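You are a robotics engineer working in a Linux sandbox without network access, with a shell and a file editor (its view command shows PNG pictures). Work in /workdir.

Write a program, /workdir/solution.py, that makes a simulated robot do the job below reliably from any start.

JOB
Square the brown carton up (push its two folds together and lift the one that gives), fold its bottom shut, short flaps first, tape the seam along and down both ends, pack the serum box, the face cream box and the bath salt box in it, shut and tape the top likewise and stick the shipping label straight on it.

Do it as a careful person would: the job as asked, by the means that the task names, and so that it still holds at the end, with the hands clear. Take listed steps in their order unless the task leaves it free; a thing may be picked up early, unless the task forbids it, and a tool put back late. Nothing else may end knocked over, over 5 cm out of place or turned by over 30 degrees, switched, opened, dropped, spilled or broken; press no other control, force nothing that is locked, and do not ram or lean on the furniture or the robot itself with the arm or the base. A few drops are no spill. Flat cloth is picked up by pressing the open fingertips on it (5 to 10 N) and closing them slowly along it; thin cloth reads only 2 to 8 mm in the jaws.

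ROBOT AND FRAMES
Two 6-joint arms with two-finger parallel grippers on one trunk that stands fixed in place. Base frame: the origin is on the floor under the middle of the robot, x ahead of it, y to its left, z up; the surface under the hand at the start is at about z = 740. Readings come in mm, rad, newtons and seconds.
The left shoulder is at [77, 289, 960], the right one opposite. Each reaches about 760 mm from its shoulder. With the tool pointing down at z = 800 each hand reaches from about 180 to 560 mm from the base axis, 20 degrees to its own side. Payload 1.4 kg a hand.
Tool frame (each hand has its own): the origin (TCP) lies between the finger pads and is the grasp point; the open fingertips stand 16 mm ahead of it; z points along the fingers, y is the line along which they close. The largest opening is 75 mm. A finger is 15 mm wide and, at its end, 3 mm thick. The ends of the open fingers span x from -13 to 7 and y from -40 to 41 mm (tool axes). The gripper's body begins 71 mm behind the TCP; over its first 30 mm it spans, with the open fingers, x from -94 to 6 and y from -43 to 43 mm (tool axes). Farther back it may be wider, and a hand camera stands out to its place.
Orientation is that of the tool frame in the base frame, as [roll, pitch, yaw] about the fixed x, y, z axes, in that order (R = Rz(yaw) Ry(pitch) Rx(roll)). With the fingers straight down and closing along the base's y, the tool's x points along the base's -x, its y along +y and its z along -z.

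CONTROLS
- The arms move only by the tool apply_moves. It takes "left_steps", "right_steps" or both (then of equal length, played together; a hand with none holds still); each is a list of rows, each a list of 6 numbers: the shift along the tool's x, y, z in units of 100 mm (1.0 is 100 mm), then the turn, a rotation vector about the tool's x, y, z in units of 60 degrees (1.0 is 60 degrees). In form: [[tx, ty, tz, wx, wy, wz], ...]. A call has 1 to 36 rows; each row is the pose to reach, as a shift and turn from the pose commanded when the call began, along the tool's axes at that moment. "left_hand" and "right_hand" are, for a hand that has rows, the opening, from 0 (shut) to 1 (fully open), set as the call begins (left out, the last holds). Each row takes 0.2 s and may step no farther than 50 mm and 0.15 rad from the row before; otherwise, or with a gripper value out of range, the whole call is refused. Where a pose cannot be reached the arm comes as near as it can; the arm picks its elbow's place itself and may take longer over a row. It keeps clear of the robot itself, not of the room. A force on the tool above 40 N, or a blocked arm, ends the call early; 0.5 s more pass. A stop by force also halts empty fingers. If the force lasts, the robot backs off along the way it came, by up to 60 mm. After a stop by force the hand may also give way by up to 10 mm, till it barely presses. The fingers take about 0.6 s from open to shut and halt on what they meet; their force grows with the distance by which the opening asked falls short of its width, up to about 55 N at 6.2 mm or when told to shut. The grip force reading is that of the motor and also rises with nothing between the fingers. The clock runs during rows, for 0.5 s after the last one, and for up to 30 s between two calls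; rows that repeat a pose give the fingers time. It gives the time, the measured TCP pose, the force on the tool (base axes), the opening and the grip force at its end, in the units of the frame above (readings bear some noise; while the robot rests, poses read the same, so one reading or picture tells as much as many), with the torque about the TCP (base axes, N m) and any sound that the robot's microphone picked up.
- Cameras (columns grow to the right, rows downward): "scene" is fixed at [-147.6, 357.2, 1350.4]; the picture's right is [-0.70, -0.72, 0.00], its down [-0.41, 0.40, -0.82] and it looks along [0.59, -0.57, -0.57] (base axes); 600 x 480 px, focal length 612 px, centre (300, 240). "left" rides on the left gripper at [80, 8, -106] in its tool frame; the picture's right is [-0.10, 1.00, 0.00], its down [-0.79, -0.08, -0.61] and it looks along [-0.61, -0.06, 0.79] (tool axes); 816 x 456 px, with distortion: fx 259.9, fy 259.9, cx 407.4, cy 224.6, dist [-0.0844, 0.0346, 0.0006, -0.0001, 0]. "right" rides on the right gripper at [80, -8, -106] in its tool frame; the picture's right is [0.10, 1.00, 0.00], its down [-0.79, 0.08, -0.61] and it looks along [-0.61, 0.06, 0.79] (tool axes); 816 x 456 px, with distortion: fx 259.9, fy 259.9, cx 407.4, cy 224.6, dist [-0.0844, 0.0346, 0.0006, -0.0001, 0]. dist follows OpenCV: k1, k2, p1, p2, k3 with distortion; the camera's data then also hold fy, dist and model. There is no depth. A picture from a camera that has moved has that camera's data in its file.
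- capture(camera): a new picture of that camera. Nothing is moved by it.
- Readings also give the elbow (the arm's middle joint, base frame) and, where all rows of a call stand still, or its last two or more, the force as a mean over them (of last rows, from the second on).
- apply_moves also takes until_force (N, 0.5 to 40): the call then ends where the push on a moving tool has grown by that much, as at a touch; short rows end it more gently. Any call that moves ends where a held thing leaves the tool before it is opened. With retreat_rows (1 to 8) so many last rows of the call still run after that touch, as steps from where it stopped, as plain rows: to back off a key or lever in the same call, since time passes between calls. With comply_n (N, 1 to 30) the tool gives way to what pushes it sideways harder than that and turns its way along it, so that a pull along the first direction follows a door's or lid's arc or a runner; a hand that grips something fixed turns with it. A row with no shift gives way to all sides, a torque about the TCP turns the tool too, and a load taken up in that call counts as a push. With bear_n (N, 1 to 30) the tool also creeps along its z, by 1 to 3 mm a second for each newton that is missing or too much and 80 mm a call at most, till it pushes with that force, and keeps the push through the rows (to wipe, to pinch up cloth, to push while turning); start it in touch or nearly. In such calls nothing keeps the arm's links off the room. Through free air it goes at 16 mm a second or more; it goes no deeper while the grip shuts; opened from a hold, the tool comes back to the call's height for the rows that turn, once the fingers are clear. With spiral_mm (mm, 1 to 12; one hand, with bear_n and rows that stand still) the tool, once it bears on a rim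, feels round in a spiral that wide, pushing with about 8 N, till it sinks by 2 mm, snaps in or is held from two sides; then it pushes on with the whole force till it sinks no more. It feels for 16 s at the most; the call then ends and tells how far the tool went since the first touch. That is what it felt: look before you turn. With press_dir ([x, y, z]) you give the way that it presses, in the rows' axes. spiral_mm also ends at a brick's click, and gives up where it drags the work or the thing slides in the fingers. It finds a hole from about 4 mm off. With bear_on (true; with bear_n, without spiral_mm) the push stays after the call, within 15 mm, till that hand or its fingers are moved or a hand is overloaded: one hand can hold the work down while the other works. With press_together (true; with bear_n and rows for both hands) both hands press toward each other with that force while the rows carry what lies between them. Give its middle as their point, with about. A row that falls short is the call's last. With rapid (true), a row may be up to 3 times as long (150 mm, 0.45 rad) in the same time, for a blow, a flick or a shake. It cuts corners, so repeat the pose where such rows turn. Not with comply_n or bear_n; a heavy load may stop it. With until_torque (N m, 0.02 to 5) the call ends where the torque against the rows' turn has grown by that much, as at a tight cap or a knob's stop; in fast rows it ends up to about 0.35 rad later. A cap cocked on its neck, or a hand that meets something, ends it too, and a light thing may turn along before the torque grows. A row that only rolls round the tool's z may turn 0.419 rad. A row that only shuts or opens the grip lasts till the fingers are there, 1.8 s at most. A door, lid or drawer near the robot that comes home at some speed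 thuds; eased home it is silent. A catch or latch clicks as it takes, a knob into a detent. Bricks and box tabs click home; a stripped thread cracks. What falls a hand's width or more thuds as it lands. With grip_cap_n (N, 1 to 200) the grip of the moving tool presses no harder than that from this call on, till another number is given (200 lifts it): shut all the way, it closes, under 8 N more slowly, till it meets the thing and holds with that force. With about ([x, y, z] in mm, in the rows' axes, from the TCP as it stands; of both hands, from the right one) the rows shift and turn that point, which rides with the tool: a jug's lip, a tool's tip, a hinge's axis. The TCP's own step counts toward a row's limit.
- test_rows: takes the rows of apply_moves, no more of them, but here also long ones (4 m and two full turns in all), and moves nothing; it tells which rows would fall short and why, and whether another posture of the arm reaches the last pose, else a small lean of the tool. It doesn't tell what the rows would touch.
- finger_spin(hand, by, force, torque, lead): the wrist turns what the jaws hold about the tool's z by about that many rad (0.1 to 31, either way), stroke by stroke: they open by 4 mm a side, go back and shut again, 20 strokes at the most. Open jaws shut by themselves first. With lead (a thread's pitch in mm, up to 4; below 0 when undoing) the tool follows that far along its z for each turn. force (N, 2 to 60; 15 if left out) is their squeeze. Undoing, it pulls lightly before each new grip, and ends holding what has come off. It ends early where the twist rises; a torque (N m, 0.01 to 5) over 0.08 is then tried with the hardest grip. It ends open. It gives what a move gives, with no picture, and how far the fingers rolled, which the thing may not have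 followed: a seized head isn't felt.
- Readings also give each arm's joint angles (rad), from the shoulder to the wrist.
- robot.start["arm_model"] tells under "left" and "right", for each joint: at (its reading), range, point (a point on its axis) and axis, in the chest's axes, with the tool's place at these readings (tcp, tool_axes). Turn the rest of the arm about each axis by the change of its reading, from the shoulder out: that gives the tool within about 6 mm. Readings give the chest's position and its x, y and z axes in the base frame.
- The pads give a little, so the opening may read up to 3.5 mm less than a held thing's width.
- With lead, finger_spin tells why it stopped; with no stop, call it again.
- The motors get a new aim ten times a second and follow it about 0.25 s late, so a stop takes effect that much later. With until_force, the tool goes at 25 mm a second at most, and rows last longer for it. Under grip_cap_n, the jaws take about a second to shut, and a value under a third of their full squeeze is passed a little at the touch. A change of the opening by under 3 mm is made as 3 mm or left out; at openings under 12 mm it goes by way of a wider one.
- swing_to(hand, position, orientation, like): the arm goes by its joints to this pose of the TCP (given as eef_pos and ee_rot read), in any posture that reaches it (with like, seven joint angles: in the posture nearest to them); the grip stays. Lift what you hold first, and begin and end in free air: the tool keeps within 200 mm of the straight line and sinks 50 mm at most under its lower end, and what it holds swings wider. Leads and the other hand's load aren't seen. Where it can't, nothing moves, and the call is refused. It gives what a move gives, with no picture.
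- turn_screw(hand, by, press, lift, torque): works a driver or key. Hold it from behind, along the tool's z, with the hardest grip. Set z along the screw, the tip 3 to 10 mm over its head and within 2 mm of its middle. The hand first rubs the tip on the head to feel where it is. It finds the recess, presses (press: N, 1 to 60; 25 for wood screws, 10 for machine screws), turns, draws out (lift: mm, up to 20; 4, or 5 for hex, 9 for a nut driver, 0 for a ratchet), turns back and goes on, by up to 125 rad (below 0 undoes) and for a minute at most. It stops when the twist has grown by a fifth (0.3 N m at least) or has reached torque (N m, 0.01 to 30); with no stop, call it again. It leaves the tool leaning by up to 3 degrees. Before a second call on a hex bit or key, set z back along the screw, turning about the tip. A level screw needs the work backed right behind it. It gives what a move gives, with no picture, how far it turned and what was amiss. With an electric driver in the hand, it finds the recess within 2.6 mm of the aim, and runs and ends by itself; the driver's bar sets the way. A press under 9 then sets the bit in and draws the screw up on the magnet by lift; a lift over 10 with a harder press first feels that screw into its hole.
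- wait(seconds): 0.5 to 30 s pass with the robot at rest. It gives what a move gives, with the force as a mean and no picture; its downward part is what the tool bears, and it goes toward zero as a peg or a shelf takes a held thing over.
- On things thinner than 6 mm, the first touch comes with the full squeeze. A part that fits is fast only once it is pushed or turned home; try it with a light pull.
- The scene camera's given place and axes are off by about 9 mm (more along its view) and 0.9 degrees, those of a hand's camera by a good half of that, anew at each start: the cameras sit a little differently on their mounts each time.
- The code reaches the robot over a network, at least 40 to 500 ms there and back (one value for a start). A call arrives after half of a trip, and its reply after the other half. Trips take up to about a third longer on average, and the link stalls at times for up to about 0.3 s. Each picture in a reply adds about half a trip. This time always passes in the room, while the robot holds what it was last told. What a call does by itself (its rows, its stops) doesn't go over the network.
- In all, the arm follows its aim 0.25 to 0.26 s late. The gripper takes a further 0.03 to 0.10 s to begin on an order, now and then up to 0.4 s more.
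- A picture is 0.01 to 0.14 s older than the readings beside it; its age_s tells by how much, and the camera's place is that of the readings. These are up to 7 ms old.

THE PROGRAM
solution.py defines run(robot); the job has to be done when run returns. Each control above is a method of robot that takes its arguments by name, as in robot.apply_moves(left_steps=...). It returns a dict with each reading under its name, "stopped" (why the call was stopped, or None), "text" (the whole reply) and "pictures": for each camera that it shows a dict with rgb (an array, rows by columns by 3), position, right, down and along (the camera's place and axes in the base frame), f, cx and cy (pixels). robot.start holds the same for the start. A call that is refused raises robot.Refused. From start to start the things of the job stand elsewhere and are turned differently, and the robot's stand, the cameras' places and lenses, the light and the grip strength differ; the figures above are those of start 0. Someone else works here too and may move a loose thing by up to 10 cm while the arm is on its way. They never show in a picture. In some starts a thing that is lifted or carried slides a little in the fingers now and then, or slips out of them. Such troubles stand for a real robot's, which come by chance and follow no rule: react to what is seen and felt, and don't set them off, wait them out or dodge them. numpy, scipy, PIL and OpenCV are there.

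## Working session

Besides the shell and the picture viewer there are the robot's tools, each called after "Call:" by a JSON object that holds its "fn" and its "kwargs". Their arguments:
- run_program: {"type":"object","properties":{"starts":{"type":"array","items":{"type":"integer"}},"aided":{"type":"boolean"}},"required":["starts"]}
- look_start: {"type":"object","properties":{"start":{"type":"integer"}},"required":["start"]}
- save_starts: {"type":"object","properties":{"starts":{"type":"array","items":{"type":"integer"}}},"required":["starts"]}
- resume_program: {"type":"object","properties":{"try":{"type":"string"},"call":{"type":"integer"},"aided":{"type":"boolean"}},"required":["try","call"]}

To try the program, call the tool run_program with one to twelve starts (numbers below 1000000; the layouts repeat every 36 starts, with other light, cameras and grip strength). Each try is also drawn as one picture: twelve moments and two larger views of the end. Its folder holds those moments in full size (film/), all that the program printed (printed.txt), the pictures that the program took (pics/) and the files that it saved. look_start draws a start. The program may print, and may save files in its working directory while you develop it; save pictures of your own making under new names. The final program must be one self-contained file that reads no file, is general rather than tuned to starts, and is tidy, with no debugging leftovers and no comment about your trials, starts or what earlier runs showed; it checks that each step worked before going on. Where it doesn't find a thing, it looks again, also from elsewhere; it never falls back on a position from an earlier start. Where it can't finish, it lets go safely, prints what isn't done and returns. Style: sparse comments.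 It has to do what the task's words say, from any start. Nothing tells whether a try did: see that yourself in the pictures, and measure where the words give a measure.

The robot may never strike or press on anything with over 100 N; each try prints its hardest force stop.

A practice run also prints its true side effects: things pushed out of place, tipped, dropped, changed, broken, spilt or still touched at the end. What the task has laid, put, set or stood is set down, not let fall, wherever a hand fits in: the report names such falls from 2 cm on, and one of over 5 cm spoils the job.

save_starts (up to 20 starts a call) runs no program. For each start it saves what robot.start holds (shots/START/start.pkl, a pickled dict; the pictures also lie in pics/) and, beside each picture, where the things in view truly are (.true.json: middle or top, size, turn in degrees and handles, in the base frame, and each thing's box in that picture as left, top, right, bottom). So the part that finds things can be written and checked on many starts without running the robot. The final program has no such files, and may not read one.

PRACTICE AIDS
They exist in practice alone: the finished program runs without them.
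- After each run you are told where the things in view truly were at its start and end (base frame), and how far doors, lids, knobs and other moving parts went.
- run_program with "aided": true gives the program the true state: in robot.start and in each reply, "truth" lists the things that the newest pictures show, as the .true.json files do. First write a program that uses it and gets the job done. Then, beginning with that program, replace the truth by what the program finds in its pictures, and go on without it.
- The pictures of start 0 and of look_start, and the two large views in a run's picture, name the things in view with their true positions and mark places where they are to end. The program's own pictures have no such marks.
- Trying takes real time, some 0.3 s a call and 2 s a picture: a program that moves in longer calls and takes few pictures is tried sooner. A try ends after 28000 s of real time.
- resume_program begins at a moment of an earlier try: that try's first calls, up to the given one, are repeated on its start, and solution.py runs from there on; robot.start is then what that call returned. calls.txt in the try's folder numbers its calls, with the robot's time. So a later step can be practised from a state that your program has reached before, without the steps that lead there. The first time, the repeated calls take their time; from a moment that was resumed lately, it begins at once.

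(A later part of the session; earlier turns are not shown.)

```bash
cd /workdir; cat lib/d_tape.py lib/c_flaps.py
```

```text
from c_flaps import *


# ---------------------------------------------------------------- the tape gun

ROLLER = np.array([141.5, -50.5, 29.0])
GUN_BALLS = np.array([[141.5, -50.5, 29, 24], [118, -26, 29, 26], [-45, -17, 29, 21], [-90, -17, 29, 21], [-138, -17, 29, 21]] +
                     [[*(26 * heading(a) + [36.5, 9, 29]), 32] for a in range(0, 360, 72)])
# The roller's way in legs of (along the carton, height over the rim, pitch of the handle, push along, push down).
TAPE_RUN = dict(near=[(160, -70, 85, 0, 0)],
                start=[(131, -69, 85, 0, 0), (125.5, -68, 85, -4, 0), (125.5, -66, 85, -5, -0.5)],
                up=[(125.5, -22, 85, -5, -1)],
                over=[(125.5, -10, 85, -1.5, -1), (125, 6, 85, -1, -1), (120, 18, 85, -0.5, -0.5), (108, 18, 85, -0.5, 0), (103, 14, 85, -0.5, 5),
                      (45, 15, 88, -0.5, 8)],
                along=[(5, 15, 78, 0, 8), (-30, 15, 68, 0, 8), (-65, 15, 54, 0, 8), (-100, 15, 42, 0, 7), (-110, 15, 40, 0, 5), (-120, 15, 39, -1, 2.5),
                       (-133, 13, 38, -1, 0), (-134, -10, 37, 0, 0)],
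                end=[(-125.5, -12, 37, 3, 0.5), (-125.5, -15, 37, 5, 0.5)],
                down=[(-125.5, -78, 37, 5, 0.5)],
                cut=[(-125.5, -79, 45, 5, 0.5), (-125.5, -73, 53, 4, 0), (-140, -62, 55, 0, 0), (-165, -45, 55, 0, 0), (-170, 25, 60, 0, 0)])


def gun_grasp(flipped=1, along=-55.0, tilt=25.0, lean=0.0):
    return pose(np.multiply.outer(along, X) + [0, -17, 22], rot(X, lean) @ rot(Y, -tilt) @ frame(-Z, -X) @ rot(Z, 180 * flipped))


def moved_balls(T, balls):
    points = T[..., None, :3, 3] + spun(T[..., None, :, :], balls[:, :3])
    return np.concatenate([points, np.broadcast_to(balls[:, 3:], points.shape[:-1] + (1,))], -1)


TAPING = gun_grasp()
HOLDING, BACKING = 12.5, 2.5
CARRYING = grid_of((0, 1), (-55, -80), (0, 15, 30), (0, -12, -24))


class Taper(Folder):
    def carry_ways(self, places):
        """Ways to grasp the gun where it lies and to let it go at each of the places."""
        up, down = placed(self.places["gun"]) @ gun_grasp(*CARRYING.T), placed(places)[:, None] @ gun_grasp(*CARRYING.T[:3])
        T = np.stack(np.broadcast_arrays(up, down), 2).reshape(-1, 2, 4, 4)
        w = Ways(self.right, np.concatenate([T, T @ pose([0, 0, -70])], 1), 46, len(T))
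        w.bonus = -0.5 * np.abs(dot(w.T[:, 0, :3, 2], heading(self.places["gun"][2])) - 0.2) + 0.04 * CARRYING[w.index % len(CARRYING), 3]
        return w.clear("room", self.things("gun", "flat carton"), 20)

    def parking(self):
        """A place for the gun, away from the work, where the hand can take it the way that it tapes."""
        now = self.places["gun"]
        P = grid_of(np.arange(max(self.edge + 75, 330), 540, 30), np.arange(now[1] - 80, -520, 30), range(0, 80, 10))
        T = placed(P) @ TAPING
        w = Ways(self.right, np.stack([T, T @ pose([0, 0, -70])], 1), 46, len(P)).clear("room", self.things("gun", "flat carton"), 20)
        balls = moved_balls(placed(P), GUN_BALLS)
        margin = np.min([w.by_group(len(P), 1), self.carry_ways(P).by_group(len(P), len(CARRYING)), clearance(balls, self.things("gun")) / 20], 0)
        best = np.argmax(np.minimum(margin, 1.1) - 0.002 * np.maximum((balls[..., 1] + balls[..., 3]).max(1), -640) + 0.05 * np.minimum(margin, 2))
        trace('parking', P[best], margin[best])  #D
        return P[best]

    def return_gun(self):
        """Puts the gun back where it lay, or as near to there as the hand reaches."""
        steps = grid_of((0, -14, -26), (0, 14, 26), (0, -9, -18, 9))
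        steps = steps[np.linalg.norm(steps[:, :2], axis=1) < 32]
        margin = self.carry_ways(self.gun_home + steps).by_group(len(steps), len(CARRYING))
        self.move_gun(self.gun_home + steps[np.argmax(np.minimum(margin, 0.8) - np.linalg.norm(steps, axis=1) / 100)])

    def take_gun(self, *style):
        grasp, at = gun_grasp(*style[:3]), lambda: placed(self.places["gun"]) @ gun_grasp(*style)
        self.approach("gun", lambda: self.reach("right", at() @ pose([0, 0, -70]), 46), ["right"], 18)
        T, D = at(), inv(grasp)
        self.go(mm=20, right=[T @ pose([0, 0, -45]), T])
        width = self.grip("right", 200, 3)
        self.show('gun gripped')  #D
        if not 15 < width < 28:
            raise Failed("the gun is not in the hand")
        self.grasp, self.gun_place = grasp, self.places.pop("gun")
        self.right.hold(moved_balls(D, GUN_BALLS), 4.2, put(D, [10, 0, 25]), put(D, ROLLER))
        self.right.width = 24.0
        self.go(mm=25, right=shifted(T, 80 * Z))

    def put_gun(self, place):
        T = placed(place) @ self.grasp
        self.travel(self.around(), right=shifted(T, 70 * Z))
        self.go(mm=14, hold=1, right=[shifted(T, 12 * Z), (T, -2 * Z)])
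        self.right.release()
        self.places["gun"] = place
        self.go(rows=2, right=T)
        self.go(grips=dict(right=46), hold=2)
        self.go(right=T @ pose([0, 0, -70]))

    def drop_check(self):
        """After a mishap with the gun: lays it down, or finds it if it has left the hand."""
        if len(self.right.held) and self.right.opening > 15:
            return self.put_gun(self.gun_place)
        if len(self.right.held):
            gun = self.right.at @ inv(self.grasp)
            self.places["gun"] = np.r_[gun[:2, 3], bearing(gun[:3, 0])]
            self.right.release()
            self.withdraw()
        self.locate("gun")

    def move_gun(self, place):
        def act():
            w = self.carry_ways(place[None])
            w.best()
            self.take_gun(*CARRYING[w.index[0]])
            self.put_gun(place)

        def review():
            if len(self.right.held) or not self.glimpse("gun", "right"):
                self.drop_check()

        there = lambda p: np.linalg.norm(p[:2] - place[:2]) < 18 and abs(wrap(p[2] - place[2])) < 7
        self.persist(act, review, lambda: there(self.places["gun"]))

    def off_the_run(self, w, key, push, run):
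        """Scores the left hand's ways by their push and their distance from the gun and from the right arm."""
        T, forces = (np.array(part) for part in zip(*run))
        w.pressing(push, [key])
        told = self.left.told(w.T[:, key], self.left.bearable(w.T[:, key], push))
        w.margins["arm"] = (np.min([ball_gap(told, one) for one in self.right.told(T, forces)], 0) - 36) / 18
        balls = w.balls[:, key].copy()
        balls[:, -3:, 3] += [20, 40, 40]
        w.margins["gun"] = (np.min([ball_gap(balls, one) for one in moved_balls(T @ inv(TAPING), GUN_BALLS)], 0) - 5) / 22
        return w.clear("room", self.room(), 25)

    def hold_ways(self, c, run):
        """Where the left hand can press both long flaps down, a finger on each."""
        flip, lean, side, twist = grid_of((1, -1), (10, 20, 30, 40, 50), (-6, 0, 6), (-12, 0, 12)).T
        R = rot(Z, twist) @ rot(-c.v, lean) @ rot(c.u, side) @ frame(-Z, flip[:, None] * c.u)
        w = Ways(self.left, pose(c.point(-68, 0) + np.array([62, 20, 4])[:, None] * Z - (R @ TIP)[:, None], R[:, None]), 30)
        w.bonus -= (0.04 * np.abs(side) + 0.02 * np.abs(twist) + 0.015 * lean)[w.index]
        return self.off_the_run(w, 2, BACKING * c.u - HOLDING * Z, run["start"] + run["up"] + run["over"])

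    def beside_ways(self, c, run):
        """Where the left hand can press on the far flap while the gun passes."""
        spots = [c.point(u, v, 3)[None] for u in (-45, -15, 15) for v in (50, 58)]
        w = Ways(self.left, np.concatenate([fingertip_paths(p, Z[None], facing=0.45) for p in spots]), 0.0, 2000)
        w.bonus += -0.5 * w.T[:, 0, 2, 2] - 0.003 * np.abs((w.T[:, 0, :3, 3] - c.point(0, 0)) @ c.u)
        return self.off_the_run(w.slope([c.flap("B", 90)], [0]), 0, -HOLDING * Z, run["over"][-1:] + run["along"] + run["down"] + run["cut"])

    def tape_margin(self, c):
        run = self.tape_run(c)
        reach = self.right.solve(np.array([T for leg in run.values() for T, _ in leg]))[1].min()
        return min(reach / 0.4, self.beside_ways(c, run).margin() - 0.25)

    def tape_run(self, c):
        def key(u, up, pitch, along, down):
            R = frame(-c.v, np.cos(np.radians(pitch)) * c.u - np.sin(np.radians(pitch)) * Z)
            return pose(c.point(u, 0, up - 1) - R @ ROLLER, R) @ TAPING, along * c.u - down * Z

        return {name: [key(*k) for k in leg] for name, leg in TAPE_RUN.items()}

    def lay_tape(self):
        """While the left hand holds the flaps shut, the gun rolls up one end wall, along the seam and down the other."""
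        c = self.carton
        run = self.tape_run(c)
        (above, halfway, down), (press,) = self.hold_ways(c, run).best(), self.beside_ways(c, run).best()
        self.approach_carton(lambda: self.travel(self.around(), dict(left=75), left=above), ["left"])
        self.go(mm=10, left=[(blend(above, halfway, 0.5), NO_FORCE), (halfway, -7 * Z)])
        self.show('halfway')  #D
        self.go(rows=3, grips=dict(left=26), left=(down, self.left.bearable(down, BACKING * c.u - HOLDING * Z)))
        self.show('held')  #D
        if self.left.at[2, 3] > down[2, 3] + 12:
            raise Failed("the flaps do not go down")
        self.carton = Sealed(c.state, c.rim)
        self.travel(self.around(), right=run["near"][0][0])
        aside = self.roll(run["near"])[1] * -Z
        aside += self.roll(run["start"], aside)[1] @ c.u * c.u
        if abs(aside @ c.u) > 22:
            raise Failed("the carton is not where the roller meets it")
        heard = self.roll(run["up"], aside)[0]
        if "rip" not in heard:
            raise Failed("the tape does not take")
        self.roll(run["over"], aside)
        self.go(mm=14, left=[down, shifted(down, 30 * Z)])
        self.go(grips=dict(left=0), left=shifted(press, 30 * Z))
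        self.go(mm=12, rows=3, left=[press, (press, self.left.bearable(press, -HOLDING * Z))])
        self.show('beside')  #D
        aside = aside * [1, 1, 0]
        aside -= self.roll(run["along"], aside)[1] * Z
        aside += self.roll(run["end"], aside)[1] @ c.u * c.u
        self.rolled_down = "rip" in self.roll(run["down"], aside)[0]
        self.roll(run["cut"], aside)
        self.go(left=[press, shifted(press, 35 * Z)])

    def roll(self, leg, aside=0.0):
        """Runs a leg of the roller's way. Gives what was heard, and how far the roller ends from its aim."""
        self.heard = ""
        self.go(mm=10, right=[(shifted(T, aside), force) for T, force in leg])
        self.roller(self.heard)  #D
        return self.heard, put(self.right.at, self.right.lever) - put(self.right.goal, self.right.lever)

    def check_tape(self):
        """Looks whether the flaps are shut, and how far the tape runs."""
        rim, creased = self.carton.rim, dict(L=90, R=90, F=48, B=48)
        views = self.track(Carton(self.carton.state, rim, **creased), rise=50, swings=(0, 100))
        self.carton = follow(views, Sealed(self.carton.state, rim), 15, 4)[0]
        seam, *ends = self.carton.tape_shares(views)
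        self.tape_seen(views, seam, ends)  #D
        self.taped = not any(share < 0.45 for share in (seam, *ends)) and (self.rolled_down or seam > 0.75 and ends[0] > 0.6)
        if not seam > 0.15:
            self.carton = follow(views, Carton(self.carton.state, rim, **creased), 15, 4)[0]

    def tape(self):
        def act():
            if not len(self.right.held):
                if not isinstance(self.carton, Sealed):
                    self.centre(self.tape_margin)
                T = placed(self.places["gun"]) @ TAPING
                if self.right.solve(np.array([T, T @ pose([0, 0, -70])]))[1].min() < 0.08:
                    self.move_gun(self.parking())
                self.take_gun()
            self.lay_tape()
            self.put_gun(self.gun_place)

        def review():
            if len(self.right.held) or not self.glimpse("gun", "right"):
                self.back_off()
                self.drop_check()
            self.check_tape()

        self.taped = self.rolled_down = False
        self.persist(act, review, lambda: self.taped)

    def back_off(self):
        """Takes the gun off the carton, or else straight up."""
        if len(self.right.held) and self.right.opening > 15:
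            at = self.right.at
            off = put(at, self.right.lever) - self.carton.point(0, 0, -150) if self.carton else 999 * Z
            with contextlib.suppress(Stopped):
                self.go(mm=12, right=[at, shifted(at, 45 * unit(off) if np.linalg.norm(off[:2]) < 190 else 20 * Z)])
from b5_look import *


# ---------------------------------------------------------------- the flaps

FOLDER = dict(L="left", B="left", R="right", F="right")
LONG_ANGLES = np.array([20.0, 45, 65, 84])
# Radius, angle, push and the share of the flap's first angle. In turn one finger backs its flap low down while the other bends its own.
SPREADING = dict(R=np.array([(94, 0, 0, 1), (62, 6, 0, 1), (62, -32, 4, 0), (62, -32, 4, 0), (62, -4, 0, 0), (38, -2, 0, 0), (38, -24, 4, 0),
                             (38, -24, 4, 0), (38, 2, 0, 0)]),
                 L=np.array([(94, 0, 0, 1), (38, 10, 0, 1), (38, -12, 4, 1), (38, -12, 4, 1), (38, 6, 0, 1), (62, 4, 0, 1), (62, -32, 4, 0),
                             (62, -32, 4, 0), (62, -2, 0, 0)]))
CREASING_PUSH = 8.0
SHORT_ANGLES = np.array([0.0, 25, 50, 75, 100, 128])


class Folder(Finder):
    def flap_ways(self, hand, name, bends=()):
        """Ways to pinch a long flap, take the carton to its stand by it and there bend it through some angles."""
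        c, angles = self.carton, (self.carton.angle[name], *bends)
        goal = c.at(np.r_[self.stand, min(c.shear, 0) if bends else c.shear, c.state[4:]])
        grid = grid_of(range(-75, 76, 25), (52,), range(-60, 61, 15), (1, -1))
        if c.angle["L"] > 70:
            grid = np.r_[grid, grid_of((-101,), (56,), (-90, -70, -50), (1, -1))]
        T = [c.flap_grasp(name, angles[0], *grid.T)] + [goal.flap_grasp(name, a, *grid.T) for a in angles]
        off = [shifted(K @ pose([0, 0, -28]), 42 * state.flap_axes(name, a)[0]) for K, state, a in ((T[0], c, angles[0]), (T[-1], goal, angles[-1]))]
        w = Ways(self.arms[hand], np.stack([off[0], *T, off[1]], 1), 34)
        w.bonus -= 0.005 * (np.abs(grid[:, 0]) + np.abs(grid[:, 2]))[w.index]
        return w.clear("carton", c.parts(name), 12, [0, 1]).clear("room", self.room(), 25)

    def lead_flaps(self, paths):
        near = {h: paths[h][0] if h in paths else resting_pose(h) for h in HANDS}
        self.approach_carton(lambda: self.travel(self.around(), dict.fromkeys(paths, 36), **near), list(paths))
        self.go(mm=15, **{h: T[1] for h, T in paths.items()})
        if not all([1 < self.grip(hand, 35, 3) < 8 for hand in paths]):
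            raise Failed("the flap is not in the hand")
        self.go(mm=10, rad=0.06, hold=1, **{h: [shifted(T[1], 4 * Z), shifted(T[2], 4 * Z), *T[2:-1]] for h, T in paths.items()})
        self.show('led')  #D
        self.carton.state = np.r_[self.stand, self.carton.state[3:]]
        self.go(hold=2, grips=dict.fromkeys(paths, 30), options=dict(grip_cap_n=200))
        self.go(mm=22, **{h: T[-1] for h, T in paths.items()})

    def shift(self):
        """Slides the standing carton to its place by one of its long flaps."""
        w = max((self.flap_ways(h, k) for h in HANDS for k in "FB"), key=lambda w: w.score()[0])
        self.lead_flaps({w.arm.hand: w.best()})

    def centre(self, margin=lambda c: 1.0, far=48):
        """Shifts the carton back to its stand if it has strayed far, or to where the arms have little margin."""
        def fine():
            off = strayed(self.carton.state, self.stand) + 1.5 * abs(self.carton.yaw - self.stand[2])
            return off < 14 or off < far and margin(self.carton) > 0.25

        self.persist(self.shift, self.track, fine, 3, lambda: margin(self.carton) > 0)

    def reach_flaps(self, opening, goals):
        grips, goals = dict.fromkeys(HANDS, opening), {FOLDER[k]: T for k, T in goals.items()}
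        self.approach_carton(lambda: self.travel(self.around(), grips, **goals), HANDS)

    def spread_long(self):
        """Both hands bend the long flaps outward, so that the short ones pass between them."""
        ways = lambda: [self.flap_ways(FOLDER[k], k, (-17, -35, -35, -12)) for k in "BF"]
        self.centre(lambda c: min(w.margin() for w in ways()), 110)
        self.lead_flaps(dict(zip(HANDS, best_pair(*ways(), (0, 1, 2)))))
        self.carton.angle.update(F=-12.0, B=-12.0)
        self.carton.state = np.r_[self.stand, min(self.carton.shear, 5), self.carton.state[4:]]

    def spread_short(self):
        """Two fingers bend the short flaps outward, so that a hand fits into the carton."""
        self.centre()
        c, ways, forces = self.carton, [], {}
        for name, keys in sorted(SPREADING.items()):
            (at, out, _), first = c.hinge(name), max(c.angle[name], 0.0)
            radius, angles, forces[name] = keys[:, :1], keys[:, 1] + first * keys[:, 3], keys[:, 2:3] * out
            d, n = c.flap_axes(name, angles)
            T = fingertip_paths(at + radius * d - 2 * n, -n, facing=-0.45)
            T[:, 0, :3, 3] -= (12 + 0.3 * first) * out
            pushing = np.flatnonzero(keys[:, 2])
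            w = Ways(self.arms[FOLDER[name]], T).slope([c.flap(name, a) for a in angles[pushing]], pushing, 0.2)
            ways.append(w.clear("carton", c.parts(name), 15).clear("room", self.room(), 25))
        paths = dict(zip("LR", best_pair(*ways, (0, 1, 4))))
        self.reach_flaps(0, {k: T[0] for k, T in paths.items()})
        self.go(mm=11, rows=2, **{FOLDER[k]: list(zip(T, forces[k])) for k, T in paths.items()})
        self.show('spread')  #D
        self.go(**{FOLDER[k]: T[0] for k, T in paths.items()})
        c.angle.update(L=-11.0, R=-11.0)

    def short_ways(self, c):
        grid = grid_of((-12, 0, 12, 24, 36), (-8, 0, 8, 16), (-12, -6, 0, 6, 12), (-14, 0, 14), (-34, -24))
        first, final, pitch, twist, aside = grid.T
        ways = []
        for name in "LR":
            at, out, _ = c.hinge(name)
            d, n = c.flap_axes(name, np.r_[min(c.angle[name], 0), SHORT_ANGLES[1:]])
            lean = first[:, None] + (final - first)[:, None] * SHORT_ANGLES / SHORT_ANGLES[-1]
            R = rot(Z, twist)[:, None] @ rot(np.cross(Z, out), lean) @ rot(out, pitch)[:, None] @ frame(-Z, -c.across)
            outward = np.sign(R[0, 0, :, 1] @ out)
            tips = np.tile(at + 55 * d + 3.5 * n, (len(grid), 1, 1))
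            tips[:, -1] = at - 15 * out - 38 * Z - 29 * outward * R[:, -1, :, 1]
            w = Ways(self.arms[FOLDER[name]], pose(tips + aside[:, None, None] * c.across - R @ (TIP - 39 * outward * Y), R), 75)
            w.bonus -= 0.01 * (np.abs(twist) + np.abs(final) + 2 * np.maximum(-first, 0))[w.index]
            ways.append(w.clear("flaps", [c.flap(k, -12) for k in "FB"], 14).clear("room", self.room(), 25, [0, -1]))
        return ways

    def fold_short(self):
        """Each open hand bends a short flap in with its inner finger, then pinches it toward its wall."""
        c = self.carton
        paths = dict(zip("LR", best_pair(*self.short_ways(c), (-3, -2))))
        normals = {k: c.flap_axes(k, SHORT_ANGLES)[1] for k in paths}
        push = np.interp(SHORT_ANGLES, [0, 25, 100, 128], [0, 3.2, 4.2, 3.5])[:, None]
        self.reach_flaps(75, {k: shifted(T[0], 22 * normals[k][0]) for k, T in paths.items()})
        self.go(mm=12, **{FOLDER[k]: list(zip(T, -push * normals[k])) + [(T[-1], -2 * Z)] for k, T in paths.items()})
        self.show('in')  #D
        self.go(grips=dict.fromkeys(HANDS, 17), hold=5, options=dict(grip_cap_n=200))
        self.show('pinched')  #D
        c.angle.update({k: 91.0 if self.arms[FOLDER[k]].opening < 28 else 72.0 for k in paths})
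        self.go(grips=dict.fromkeys(HANDS, 75), hold=2)
        self.go(**{FOLDER[k]: [T[-2], shifted(T[1], 40 * Z)] for k, T in paths.items()})

    def long_ways(self, c, name):
        """The left hand takes a long flap by its near end and rolls it in."""
        tilt, flip = grid_of((4, 8, 12, 16, 22, 30), (1, -1)).T
        angles = np.r_[c.angle[name], np.maximum(LONG_ANGLES, c.angle[name] + 2)]
        T = np.stack([c.flap_grasp(name, a, -103, 61, tilt - 90, flip) for a in angles], 1)
        w = Ways(self.left, np.concatenate([T[:, :1] @ pose([0, 0, -50]), T], 1), 4)
        w.margins["reach"] = w.margins["reach"] + 0.7
        return w.clear("flap", [c.flap("F" if name == "B" else "B")], 20).clear("room", self.room(), 25).pressing(-CREASING_PUSH * Z, slice(2, None))

    def fold_long(self, name):
        """Creases a long flap; the hand bears down on it, so that the carton neither slides nor tips."""
        c = self.carton
        near, *T = self.long_ways(c, name).best()
        self.approach_carton(lambda: self.reach("left", near, 36), ["left"])
        self.go(mm=15, left=T[0])
        self.grip("left", 45, 3)
        self.show('flap held')  #D
        self.go(mm=12, rad=0.1, left=[(T[0], -6 * Z)] + [(K, self.left.bearable(K, -CREASING_PUSH * Z)) for K in T[1:]])
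        self.call("wait", seconds=5)
        self.show('creased')  #D
        self.go(mm=12, left=[(T[-2], -5 * Z), (T[-3], -2 * Z)])
        c.angle[name] = 44.0
        self.ungrip("left", 24, 1, left=T[-3])
        self.go(mm=20, left=T[-3] @ pose([0, 0, -50]))

    def folded(self, names, least):
        return min(self.carton.angle[k] for k in names) > least

    def open_wide(self, names):
        act = self.spread_long if names == "BF" else self.spread_short
        self.persist(act, self.track, lambda: max(self.carton.angle[k] for k in names) < -3, 3,
                     lambda: max(self.carton.angle[k] for k in names) < 4)

    def fold_flaps(self):
        def short():
            self.open_wide("BF")
            self.centre(lambda c: min(w.margin() for w in self.short_ways(c)))
            self.fold_short()

        def long(name):
            self.centre(lambda c: self.long_ways(c, name).margin())
            self.fold_long(name)

        self.persist(short, self.track, lambda: self.folded("LR", 80))
        for name in "BF":
            self.persist(lambda: long(name), self.track, lambda: self.folded(name, 40), 3, lambda: self.folded(name, 33))
```

```bash
cd /workdir; cat lib/b4_carton.py lib/b5_look.py
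```

```text
from b3_find import *


# ---------------------------------------------------------------- the carton

ON_FLAPS, ON_BOTTOM = TABLE + 177, TABLE + 103


class Carton:
    """The carton standing on the table. Its upper flaps are L, R (short) and F, B (long); 0 is upright, 90 shut."""

    period, patches, faint = 180, (), 0.42
    spread = np.array([20.0, 20, 10, 3, 8, 8, 8, 8])

    def __init__(self, place, rim, **angles):
        self.rim, self.state = rim, np.r_[place[:3], 0.0, [angles.get(k, 0.0) for k in "LRFB"]]

    @property
    def state(self):
        return np.r_[self.centre, self.yaw, self.shear, [self.angle[k] for k in "LRFB"]]

    @state.setter
    def state(self, p):
        self.centre, self.yaw, self.shear, self.angle = np.array(p[:2], float), p[2], p[3], dict(zip("LRFB", p[4:]))
        self.u, self.v, self.across = heading(self.yaw), heading(self.yaw + 90), heading(self.yaw + 90 - self.shear)

    def at(self, state):
        other = copy.copy(self)
        other.state = state
        return other

    def variants(self):
        """The carton as it may be if the last step has gone otherwise."""
        usual = np.array([(0, 0, -6, -6), (90, 90, -10, -10), (90, 90, -10, 42), (90, 90, 42, 42)])
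        leaning = [self.at(np.r_[self.state[:3], shear, self.state[4:]]) for shear in (0, 13) if self.rim == ON_FLAPS and abs(shear - self.shear) > 6]
        return leaning + [self.at(np.r_[self.state[:3], 0, angles]) for angles in usual if np.abs(angles - self.state[4:]).sum() > 40]

    def merit(self, views):
        """What speaks for this state, apart from its edges."""
        return 0.0

    def point(self, u, v, up=0.0):
        return np.r_[self.centre, self.rim + up] + u * self.u + v * self.v

    def hinge(self, name):
        """Middle of the hinge, the way out, and half the hinge's length."""
        sign = 1 if name in "RB" else -1
        if name in "LR":
            return self.point(111.7 * sign, 0, -4), sign * heading(self.yaw - self.shear), 73
        return self.point(0, 0) + 76.7 * sign * self.across, sign * self.v, 110

    def flap_axes(self, name, angle):
        """Direction from the hinge to the free edge, and the outer normal."""
        out, a = self.hinge(name)[1], np.radians(np.asarray(angle, float))[..., None]
        return np.cos(a) * Z - np.sin(a) * out, np.cos(a) * out + np.sin(a) * Z

    def flap(self, name, angle=None):
        at, _, half = self.hinge(name)
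        d, n = self.flap_axes(name, self.angle[name] if angle is None else angle)
        return box(at + 37.5 * d, frame(n, d), [37.5, half, 2])

    def flap_grasp(self, name, angle, along, radius, skew, flip):
        """Tool poses that pinch a flap; at a skew of 0 they come over its edge, at -90 from its end at L or F."""
        (d, n), s, side = self.flap_axes(name, angle), np.radians(skew)[:, None], self.u if name in "FB" else self.across
        z = -np.cos(s) * d - np.sin(s) * side
        at = self.hinge(name)[0] + np.multiply.outer(along, side) + np.multiply.outer(radius, d)
        return pose(at, frame(z, flip[:, None] * np.cross(n, z)))

    def wall(self, name):
        at, out, half = self.hinge(name)
        height = (at[2] - TABLE) / 2
        return box(at - height * Z, frame(out, Z), [height, half + 2, 2])

    def parts(self, but=""):
        return [self.wall(k) for k in "LRFB"] + [self.flap(k) for k in "LRFB" if k not in but]

    def bulk(self):
        top = self.rim + 75 * max(np.cos(np.radians(min(self.angle[k], 90))) for k in "LRFB")
        return [box(np.r_[self.centre, (top + TABLE) / 2], rot(Z, self.yaw), [113.5, 78.5, (top - TABLE) / 2])] + \
            [self.flap(k) for k in "LRFB" if self.angle[k] < -4]

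    def flap_edges(self, name, angle):
        at, out, half = self.hinge(name)
        d, n = self.flap_axes(name, angle)
        a, b = (at + 0.5 * n + s * (half - 2) * np.cross(Z, out) for s in (-1, 1))
        return [[a + 76 * d, b + 76 * d], [a + 6 * d, a + 76 * d], [b + 6 * d, b + 76 * d], [a + out, b + out]]

    def model(self, p):
        c = self.at(p)
        edges = [edge for k in "LRFB" for edge in c.flap_edges(k, c.angle[k])[:3 + (self.angle[k] > 25)]]
        feet = np.array([c.point(0, 0, TABLE + 1 - c.rim) + 113 * a * c.u + 78 * b * c.across for a, b in ((1, 1), (1, -1), (-1, -1), (-1, 1))])
        return np.r_[edges, loop(feet), np.stack([feet, feet + (c.rim - TABLE - 4) * Z], 1)], c.parts()


class Sealed(Carton):
    """The standing carton with its upper flaps taped shut."""

    faint = 0.2

    def __init__(self, place, rim):
        super().__init__(place, rim, **dict.fromkeys("LRFB", 90.0))

    def variants(self):
        return []

    def model(self, p):
        edges, solid = block(-113, 113, -78, 78, 1, self.rim - TABLE + 1)
        return carried(placed(p), edges, [solid])

    def merit(self, views):
        return 0.25 * np.nan_to_num(self.tape_shares(views)[0])

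    def tape_shares(self, views):
        """How much of the seam, and of the end walls below it, shows the tape's colour; nan where they are not seen."""
        lines = [[self.point(u, 0, 1) for u in range(-100, 101, 10)]]
        lines += [[self.point(114 * s, 0, -down) for down in range(10, 41, 6)] for s in (-1, 1)]
        shares = []
        for line in lines:
            P, marks = np.array(line)[:, None] + np.array([-62, -50, -6, 0, 6, 50, 62])[:, None] * self.v, []
            for v in views:
                seen, blue = v.shows(P, self.model(self.state)[1]).all(1), v.colours(v.project(P)) @ [-1, 0, 1]
                if np.linalg.norm(v.project(P[0, 3]) - v.project(P[-1, 3])) > 7:
                    marks += list(np.sort(blue[seen][:, [0, 1, 5, 6]])[:, 1] - blue[seen, 2:5].mean(1) > 0.07)
            shares.append(np.mean(marks) if len(marks) > 3 else np.nan)
        return np.array(shares)


class Lying(Carton):
    """The carton on its wall F, with its upper flaps toward the robot. Its centre is that of this wall."""

    def variants(self):
        return [self.at(np.r_[self.state[:3], shear, 0, 0, 0, 0]) for shear in (0, 18, 36, 54) if self.rim == ON_FLAPS and abs(shear - self.shear) > 8]

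    def bulk(self):
        depth = self.rim - TABLE - 50.5
        lean = 78 * np.sin(np.radians(self.shear))
        return [box(np.r_[self.centre, TABLE + 79] + (depth - 126) / 2 * self.v + lean * self.u, rot(Z, self.yaw),
                    [113.5 + abs(lean), (depth + 126) / 2, 79])]

    def model(self, p):
        laid = pose(78.5 * heading(90 - p[3])[[0, 2, 1]], rot(X, 90)) @ pose([0, 0, 50.5 - self.rim])
        return carried(placed(p) @ laid, *super().model(np.r_[0, 0, 0, p[3:]]))


def support(views, edges, solids, others):
    """How much the pictures speak for each of several sets of edges, which are cut up alike."""
    counts = pieces(edges[0])[2]
    P, D = (np.concatenate(part) for part in zip(*(pieces(e, counts)[:2] for e in edges)))
    total = np.zeros(len(P))
    for v in views:
        seen = v.shows(P, others, solids)
        if seen.any():
            at, normal, worth = v.edges_near(P[seen], D[seen], 5)
            miss = dot(v.project(P[seen]) - at, normal) * np.linalg.norm(P[seen] - v.eye, axis=1) / v.K[0, 0]
            total[seen] += np.clip((worth - Carton.faint) / 0.45, 0, 1) * np.exp(-0.5 * (miss / 3) ** 2) - 0.27
    return total.reshape(len(edges), -1).sum(1)


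def follow(views, carton, span, turn, others=()):
    """The carton as the pictures show it near its last state, the share of its edges that was found, and their number."""
    refit = lambda c, p, *reaches: fit(views, c.model, p, c.spread, others, reaches, c.faint)
    last, angles = carton.state, np.arange(-34.0, 112, 2)
    starts = [last] + [p for p, _ in search(views, carton, last, span, turn)]
    carton = carton.at(max((refit(carton, p, 12, 8, 5) for p in starts), key=lambda f: f[1] + carton.at(f[0]).merit(views))[0])
    for k in "FBLR" if type(carton) is Carton else "":
        worth = support(views, np.array([carton.flap_edges(k, a)[:3] for a in angles]), carton.parts(k), others)
        carton.angle[k] = angles[np.argmax(worth - np.minimum(0.1 * np.abs(angles - last[4 + "LRFB".index(k)]), 3))]
    p, share, count = refit(carton, carton.state, 8, 6, 5, 3.5)
    return carton.at(p), share + 0.5 * carton.at(p).merit(views), count
from b4_carton import *


# ---------------------------------------------------------------- looking

SIGHTLINES = orientations(-Z, 60, 10)
GAZES = frame([[0, -0.45, 1]] + [[s * x, y, 1] for x, y in ((0.4, -0.35), (0.75, -0.2), (0.9, 0.05)) for s in (-1, 1)], X)
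UNSEEN = [box([600, 0, TABLE], np.eye(3), [430, 1200, 100]), box([900, 0, 900], np.eye(3), [280, 1200, 200])]


def is_sure(name, share, count, score):
    return count > 8 and share > 0.38 and score > (0.22 if name == "flat carton" else 0.6)


def strayed(p, last, period=360):
    return np.linalg.norm(p[:2] - last[:2]) + 1.5 * abs(wrap(p[2] - last[2], period))


class Finder(Mover):
    def __init__(self, robot):
        super().__init__(robot)
        self.places, self.clutter, self.carton, self.edge = {}, [], None, 150.0

    def things(self, *but):
        return self.clutter + [outline(name, p) for name, p in self.places.items() if name not in but]

    def room(self, *but):
        return TOP + self.things(*but)

    def around(self, *but):
        return self.room(*but) + (self.carton.bulk() if self.carton else [])

    def reach(self, hand, T, opening=None):
        """One hand goes to T while the other makes way."""
        self.travel(self.around(), {} if opening is None else {hand: opening}, **{hand: T, OTHER[hand]: resting_pose(OTHER[hand])})

    def look(self, *hands):
        return [View(self.call("capture", camera=h)["pictures"][h], self.arms[h], self.arms[OTHER[h]]) for h in hands]

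    def survey(self):
        """Looks the table over with both hands, calibrates the arms on these pictures and finds the things."""
        views = [View(self.robot.start["pictures"][h], self.arms[h], self.arms[OTHER[h]]) for h in HANDS]
        for q in SURVEY:
            self.travel(UNSEEN, **{h: fk(h, q) for h in HANDS})
            views += self.look(*HANDS)
        calibration = Calibration(views)
        calibration.solve()
        calibration.apply()
        balance(views)
        found = {name: find(views, name, [450, -150, 0], (260, 560), 180) for name in SHAPES}
        cloud = calibration.apply(levelling(views, {name: f[0] for name, f in found.items() if name != "label" and f[1] > 0.25}))
        found = {name: find(views, name, f[0], 15, 5) for name, f in found.items()}
        self.places = {name: f[0] for name, f in found.items()}
        self.edge, side = table_edges(views)
        self.clutter = clutter(views, cloud, self.things(), self.edge) + [box([500, side - 100, 900], np.eye(3), [800, 100, 700])]
        self.surveyed(found, views)  #D
        for name, (_, *marks) in found.items():
            if not is_sure(name, *marks):
                self.locate(name)

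    def viewpoint(self, hand, points, other, rise, swing):
        """A pose from which the hand's camera sees the points past its shut fingers, from rise degrees up."""
        arm, middle = self.arms[hand], points.mean(0)
        lens = View(self.robot.start["pictures"][hand], arm, None, 0.0)
        far = 1.7 * np.linalg.norm(points - middle, axis=1).max() + 60
        cameras = np.concatenate([pose(middle - k * far * SIGHTLINES[:, :, 2], SIGHTLINES @ gaze.T) for k in (0.8, 1.0, 1.25) for gaze in GAZES])
        w = Ways(arm, (cameras @ inv(arm.mount))[:, None])
        T = cameras[w.index]
        seen = pick_pixels(cv2.erode(lens.free, np.ones((15, 15))), lens.pixels((points - T[:, None, :3, 3]) @ T[:, :3, :3])).mean(1)
        wanted = heading(bearing(root(hand) - middle) + swing) * np.cos(np.radians(rise)) + np.sin(np.radians(rise)) * Z
        side = T[:, :3, 3] - middle
        w.bonus += 4 * seen + 5 * unit(side) @ wanted - np.linalg.norm(side, axis=1) / far
        w.margins["reach"] = w.margins["reach"] + 0.4
        w.margins["other"] = (ball_gap(w.prune(1500).balls[:, 0], other) - 30) / 45
        return w.clear("room", self.around(), 35).best()[0]

    def sight(self, points, hands=HANDS, rise=62.0, swings=(0, 0)):
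        """Pictures of the points from above, each hand's from a side that is swung round from its own."""
        goals = {h: resting_pose(h) for h in HANDS}
        for h in hands:
            other = self.arms[OTHER[h]]
            goals[h] = self.viewpoint(h, points, other.balls(other.solve(goals[other.hand])[0], 0.0), rise, swings[HANDS.index(h)])
        self.travel(self.around(), dict.fromkeys(hands, 0), **goals)
        return self.look(*hands)

    def spot(self, name, views, span, turn=180):
        """Whether the pictures show a thing near its last place; if so, its place is renewed."""
        p, *marks = find(views, name, self.places[name], span, turn, self.carton.bulk() if self.carton else ())
        p, marks = self.spotted(name, views, span, turn, p, marks)  #D
        if is_sure(name, *marks):
            self.places[name] = p
        return is_sure(name, *marks)

    def glimpse(self, name, *hands):
        """Whether hands that are close to a thing see it in its place."""
        views = self.look(*hands)
        p, *marks = find(views, name, self.places[name], 50, 14, self.carton.bulk() if self.carton else ())
        self.spotted(name, views, 50, 14, p, marks, True)  #D
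        there = strayed(p, self.places[name], SHAPES[name].period) < 20 and marks[0] > 0.4
        if there and name != "flat carton":
            self.places[name] = p
        return there

    def locate(self, name):
        y = self.places[name][1]
        hands = HANDS if abs(y) < 350 else ["left" if y > 0 else "right"]
        for span, rise, swing in ((130, 68, 0), (200, 75, 60), (400, 55, -40)):
            if self.spot(name, self.sight(corners(*outline(name, self.places[name]), span / 3), hands, rise, (swing, -swing)), span):
                return self.places[name]
        raise Failed(f"the {name} is not to be seen")

    def approach(self, name, go, hands, slack=12.0):
        """Goes to a thing and makes sure that it still lies there."""
        last = self.places[name]
        go()
        if not self.glimpse(name, *hands):
            if strayed(self.locate(name), last, SHAPES[name].period) > slack:
                raise Moved(f"the {name} has moved")
            go()

    def likeliest(self, views, guesses, span, turn):
        fits = []
        for guess in guesses:
            fits.append(follow(views, guess, span, turn, self.things()))
            if fits[-1][1] > 0.47:
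                break
        return self.tracked(views, span, turn, fits)  #D
        return max(fits, key=lambda f: f[1])

    def track(self, *others, rise=62, swings=(0, 0)):
        """Renews the carton's state; others are further ways in which it may have come to rest. Gives the pictures."""
        expected, views = self.carton, []
        guesses = [expected, *others, *expected.variants()]
        for span, turn, least, *side in ((110, 25, 0.43, rise, swings), (140, 45, 0.38, 70, (50, -50)), (200, 90, 0.28, 52, (-30, 30))):
            views += self.sight(corners(*guesses[0].bulk()[0], span / 5), HANDS, *side)
            found, share, count = self.likeliest(views, guesses, span, turn)
            agrees = type(found) is type(expected) and strayed(found.state, expected.state) < 12 and np.abs(found.state - expected.state)[4:].max() < 12
            if share > (0.28 if agrees else least) and count > 40:
                self.carton = found
                return views
        raise Failed("the carton is not to be seen")

    def approach_carton(self, go, hands):
        """Goes to the carton and makes sure that it still stands there."""
        c = self.carton
        go()
        views = self.look(*hands)
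        p, share, count = fit(views, c.model, c.state, c.spread, self.things(), (12, 8, 5, 3.5), c.faint)
        self.confirmed(views, p, share, count)  #D
        if count > 12 and (share < 0.4 or count > 25 and strayed(p, c.state) > 11):
            self.track()
            if strayed(self.carton.state, c.state) > 9:
                raise Moved("the carton has moved")
            self.carton = c
            go()

    def withdraw(self):
        """Stops all pushing and takes the empty hands back from whatever they touch."""
        free = [arm for arm in self.arms.values() if not len(arm.held)]
        with contextlib.suppress(Stopped):
            self.go(rows=3, **{h: arm.at for h, arm in self.arms.items()})
            self.go(hold=1, grips={arm.hand: min(arm.opening + 14, 75) for arm in free}, options=dict(grip_cap_n=200))
        goals = {arm.hand: shifted(arm.at @ pose([0, 0, -45]), 25 * Z) for arm in free}
        with contextlib.suppress(Stopped):
            self.go(mm=15, **{h: T for h, T in goals.items() if self.arms[h].solve(T)[1] > 0.02})

    def persist(self, act, review, done=None, tries=4, passable=None):
        """Repeats act, and after it review, until done (or until act runs through). After the last try, passable is enough."""
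        while tries > 0:
            if done and done():
                return
            try:
                tries -= 1
                act()
                if not done:
                    return
            except Moved as why:
                trace('MOVED', str(why))  #D
                tries += 0.7
                continue
            except Failed as why:
                trace('RETRY', str(why))  #D
                self.withdraw()
            try:
                review()
            except Stopped as why:
                trace('AGAIN', str(why))  #D
                self.withdraw()
                review()
        if not (done and done() or passable and passable()):
            raise Failed("it did not work in several tries")
```

```bash
cd /workdir; sed -n 88,143p runs/092_start4/log.txt | cut -c1-260; echo; sed -n 99,150p runs/092_start0/log.txt | cut -c1-260
```

```text
[153] t=341.4 real=1089 cpu=51    ===== taping its bottom
[155] spot gun 50 [327, -725, 10] err [2, -3, 0] [0.63, 48.0, 0.62]
[157] t=350.6 gun gripped | l p=[299,382,981] e=[-1,2,1]/1 W=[0,0,0] o=0.0 | r p=[275,-752,764] e=[0,0,2]/0 W=[0,0,0] o=21.8
    way left l:reac2.8,trun9.7,arm8.8,gun3.7,room5.1
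    way left l:reac1.0,trun13.2,slop1.5,arm1.7,gun0.6,room2.8
[160] confirm [0, -2, -1] 0.53 68 true [-1, 1, -1]
[161] t=358.6 halfway | l p=[405,-205,947] e=[1,0,-2]/1 W=[-1,1,-6] o=75.0 | r p=[277,-751,841] e=[2,1,-1]/1 W=[-1,0,0] o=21.8
   # 162 stopped in row 3 (left hand): the arm was blocked (hand on something outside); the commanded pose is now the measured one
    RETRY stopped in row 3 (left hand): the arm was blocked (hand on something outside); the commanded pose is now the measured one
    way left l:reac2.4,trun11.2,othe2.5,room3.9
    way right r:reac1.4,trun13.2,othe3.9,room5.6
[176] t=379.4 track Carton [452, -261, -52, 0, 93, 94, 46, 48] err [2, 3, 1, 0, -3, -4, -3, -1] 0.43 190 6
[176] TAPE [0.05, 0.0, 0.0]
[178] spot gun 50 [329, -724, 10] err [4, -2, 0] [0.63, 42.0, 0.55]
[180] t=393.6 gun gripped | l p=[299,379,981] e=[-1,-1,1]/0 W=[0,0,-1] o=0.0 | r p=[276,-753,764] e=[-2,-2,2]/1 W=[1,0,0] o=21.8
    way left l:reac3.6,trun9.6,arm8.8,gun3.7,room5.0
    way left l:reac1.6,trun13.2,slop1.5,arm1.6,gun0.5,room2.8
[183] confirm [-3, -6, -1] 0.55 69 true [-2, -3, -1]
[184] t=401.7 halfway | l p=[403,-198,946] e=[0,0,-3]/1 W=[-1,1,-6] o=75.0 | r p=[277,-751,841] e=[-1,0,-1]/1 W=[0,0,0] o=21.8
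   # 185 stopped in row 3 (left hand): the arm was blocked (hand on something outside); the commanded pose is now the measured one
    RETRY stopped in row 3 (left hand): the arm was blocked (hand on something outside); the commanded pose is now the measured one
    way left l:reac2.4,trun11.2,othe2.7,room3.8
    way right r:reac1.3,trun13.2,othe3.9,room5.6
[199] t=422.3 track Carton [449, -255, -53, 2, 93, 94, 46, 49] err [3, 2, 0, 1, -3, -3, -4, -2] 0.44 193 6
[199] TAPE [0.05, 0.0, 0.0]
    way left l:reac1.8,trun3.6,cart1.3,room4.6
[201] confirm [-2, -1, 0] 0.68 28 true [-3, -2, 0]
[204] t=439.8 led | l p=[360,-215,960] e=[2,1,5]/1 W=[0,-2,-1] o=2.8 | r p=[299,-380,978] e=[-1,0,-2]/0 W=[0,0,2] o=0.0
    way left l:reac1.3,trun13.2,othe2.3,room4.3
    way right r:reac1.4,trun10.9,othe3.6,room5.7
[210] t=449.2 track Carton [454, -276, -52, 2, 94, 94, 46, 49] err [3, 1, 1, 0, -2, -3, -1, -1] 0.56 169 1
[212] spot gun 50 [330, -726, 11] err [3, -2, 0] [0.6, 39.0, 0.59]
[214] t=458.8 gun gripped | l p=[301,382,979] e=[1,2,-1]/1 W=[0,0,1] o=0.0 | r p=[277,-755,763] e=[-2,-1,1]/1 W=[1,0,0] o=21.8
    way left l:reac2.1,trun9.7,arm8.9,gun3.7,room5.3
    way left l:reac0.5,trun13.2,slop1.5,arm1.8,gun0.6,room2.8
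[217] confirm [-1, -2, -1] 0.57 65 true [-3, -1, -1]
[218] t=467.5 halfway | l p=[405,-213,948] e=[-1,0,0]/1 W=[0,-1,-7] o=75.0 | r p=[280,-753,840] e=[0,0,-2]/1 W=[0,0,0] o=21.8
   # 219 stopped in row 3 (left hand): the arm was blocked (hand on something outside); the commanded pose is now the measured one
    RETRY stopped in row 3 (left hand): the arm was blocked (hand on something outside); the commanded pose is now the measured one
    way left l:reac2.4,trun13.2,othe4.5,room5.7
    way right r:reac1.8,trun13.2,othe6.3,room2.8
[233] t=487.9 track Carton [453, -274, -52, 4, 93, 94, 48, 51] err [4, 0, 0, 1, -3, -4, -3, 0] 0.49 173 1
[233] TAPE [0.05, 0.0, 0.83]
[235] spot gun 50 [333, -725, 15] err [3, -2, 0] [0.65, 42.0, 0.52]
[237] t=497.4 gun gripped | l p=[294,382,979] e=[-6,2,-1]/0 W=[0,0,1] o=0.0 | r p=[284,-756,764] e=[0,-1,2]/0 W=[1,0,0] o=21.8
    way left l:reac2.3,trun9.7,arm8.9,gun3.7,room5.3
    way left l:reac0.6,trun13.2,slop1.5,arm1.7,gun0.5,room2.8
[240] confirm [-2, -2, 0] 0.6 59 true [-4, 0, 0]
[241] t=505.4 halfway | l p=[404,-213,946] e=[0,-2,-2]/0 W=[-1,0,-6] o=75.0 | r p=[286,-756,840] e=[2,-1,-2]/1 W=[-1,0,0] o=21.8
   # 242 stopped in row 3 (left hand): the arm was blocked (hand on something outside); the commanded pose is now the measured one
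    RETRY stopped in row 3 (left hand): the arm was blocked (hand on something outside); the commanded pose is now the measured one
    way left l:reac2.5,trun10.8,othe2.4,room3.8
    way right r:reac1.4,trun13.2,othe3.8,room5.5
[256] t=525.8 track Carton [449, -269, -52, 2, 93, 94, 48, 50] err [2, 3, 0, 0, -3, -4, -3, -2] 0.42 195 6
[256] TAPE [0.05, 0.0, 0.0]
taping its bottom failed: it did not work in several tries

[170] t=368.9 real=1165 cpu=67    ===== taping its bottom
[172] spot gun 50 [318, -753, 10] err [3, -3, 0] [0.74, 40.0, 0.54]
[174] t=378.1 gun gripped | l p=[299,380,981] e=[-1,0,1]/0 W=[0,0,-1] o=0.0 | r p=[266,-782,764] e=[-1,-2,2]/1 W=[1,0,-1] o=21.8
    way left l:reac4.2,trun9.7,arm8.6,gun3.7,room7.1
    way left l:reac2.0,trun13.2,slop1.6,arm1.9,gun1.0,room3.1
[177] confirm [-2, 1, 1] 0.57 63 true [-4, 0, 1]
[178] t=385.4 halfway | l p=[412,-162,948] e=[-2,2,0]/1 W=[0,-1,-8] o=75.1 | r p=[270,-780,841] e=[3,-1,-1]/0 W=[-1,0,0] o=21.8
   # 179 stopped in row 3 (left hand): the arm was blocked (hand on something outside); the commanded pose is now the measured one
    RETRY stopped in row 3 (left hand): the arm was blocked (hand on something outside); the commanded pose is now the measured one
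    way left l:reac1.8,trun13.2,othe3.1,room5.6
    way right r:reac1.7,trun13.2,othe2.1,room3.8
[193] t=407.8 track Carton [469, -218, -45, 5, 95, 98, 47, 47] err [5, 0, 0, 3, 0, 2, -2, -2] 0.4 175 6
[193] TAPE [0.0, 0.0, 0.0]
[195] spot gun 50 [320, -753, 13] err [3, -4, 0] [0.66, 34.0, 0.47]
[197] t=424.6 gun gripped | l p=[300,380,980] e=[0,0,0]/0 W=[0,0,0] o=0.0 | r p=[272,-783,766] e=[2,-1,4]/0 W=[0,0,-1] o=21.8
    way left l:reac4.2,trun9.5,arm8.6,gun3.7,room7.1
    way left l:reac2.0,trun13.2,slop1.6,arm2.0,gun1.1,room3.1
[200] confirm [-6, 3, -1] 0.7 52 true [-6, 1, 0]
[201] t=431.9 halfway | l p=[411,-160,945] e=[-3,2,-3]/1 W=[1,-1,-7] o=75.1 | r p=[273,-782,842] e=[3,0,0]/1 W=[-1,0,0] o=21.8
   # 202 stopped in row 3 (left hand): the arm was blocked (hand on something outside); the commanded pose is now the measured one
    RETRY stopped in row 3 (left hand): the arm was blocked (hand on something outside); the commanded pose is now the measured one
    way left l:reac1.8,trun13.2,othe3.1,room5.6
    way right r:reac1.8,trun13.2,othe2.2,room3.8
[216] t=454.0 track Carton [466, -218, -45, 4, 96, 98, 49, 48] err [5, -1, 0, 2, 1, 2, -1, -2] 0.46 173 6
[216] TAPE [0.0, 0.0, 0.0]
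[218] spot gun 50 [320, -752, 17] err [4, -4, 1] [0.62, 37.0, 0.52]
[220] t=470.3 gun gripped | l p=[300,380,980] e=[0,0,0]/0 W=[0,0,0] o=0.0 | r p=[273,-787,766] e=[0,-2,4]/1 W=[0,0,-1] o=21.8
    way left l:reac4.3,trun9.3,arm8.6,gun3.7,room7.1
    way left l:reac2.0,trun13.2,slop1.6,arm2.0,gun1.2,room3.1
[223] confirm [1, -1, 0] 0.66 55 true [-6, 1, -1]
[224] t=477.8 halfway | l p=[408,-161,945] e=[-3,1,-3]/1 W=[0,0,-7] o=75.1 | r p=[276,-787,851] e=[3,-2,9]/1 W=[0,0,-1] o=21.8
   # 225 stopped in row 3 (left hand): the arm was blocked (hand on something outside); the commanded pose is now the measured one
    RETRY stopped in row 3 (left hand): the arm was blocked (hand on something outside); the commanded pose is now the measured one
    way left l:reac1.8,trun13.2,othe3.1,room5.6
    way right r:reac1.8,trun13.2,othe2.2,room3.8
[239] t=499.8 track Carton [465, -217, -45, 3, 95, 96, 51, 50] err [5, 0, 1, 1, 0, 1, 0, -1] 0.47 176 6
[239] TAPE [0.02, 0.0, 0.0]
    parking [330.0, -742.3, 10.0] 1.7
    way right r:reac1.7,trun13.2,room4.4
[241] spot gun 50 [321, -749, 20] err [4, -2, 1] [0.54, 25.0, 0.38]
[243] t=518.1 gun gripped | l p=[301,380,980] e=[1,0,0]/0 W=[0,0,0] o=0.0 | r p=[253,-795,769] e=[1,-2,7]/0 W=[1,-1,-2] o=21.8
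[250] spot gun 50 [333, -745, 10] err [3, -5, 0] [0.73, 31.0, 0.32]
[252] spot gun 50 [332, -744, 10] err [2, -4, 0] [0.67, 41.0, 0.47]
[254] t=531.3 gun gripped | l p=[300,380,980] e=[0,0,0]/0 W=[0,0,0] o=0.0 | r p=[280,-771,765] e=[0,-1,3]/0 W=[0,0,0] o=21.8
    way left l:reac1.4,trun10.8,arm7.3,gun3.6,room7.0
    way left l:reac1.4,trun13.2,slop1.6,arm2.2,gun1.2,room4.6
[257] confirm [0, 1, -1] 0.68 55 true [-5, 0, -1]
[258] t=538.9 halfway | l p=[408,-162,946] e=[-3,-2,-4]/0 W=[-1,1,-6] o=75.1 | r p=[283,-772,841] e=[2,-2,-1]/1 W=[-1,0,0] o=21.8
[259] t=540.1 held | l p=[410,-159,934] e=[-2,1,0]/1 W=[2,-2,-13] o=25.4 | r p=[283,-772,841] e=[2,-2,-1]/1 W=[-1,0,0] o=21.8
[261]  roller 161 3 -72 beta 85 skew 0 0 F [0, 0, 1]
[262]  roller 118 2 -68 beta 86 skew 0 0 F [-5, 0, 1]
[263] heard: rip roller 119 4 -19 beta 85 skew 0 -1 F [-5, 0, 0]
```

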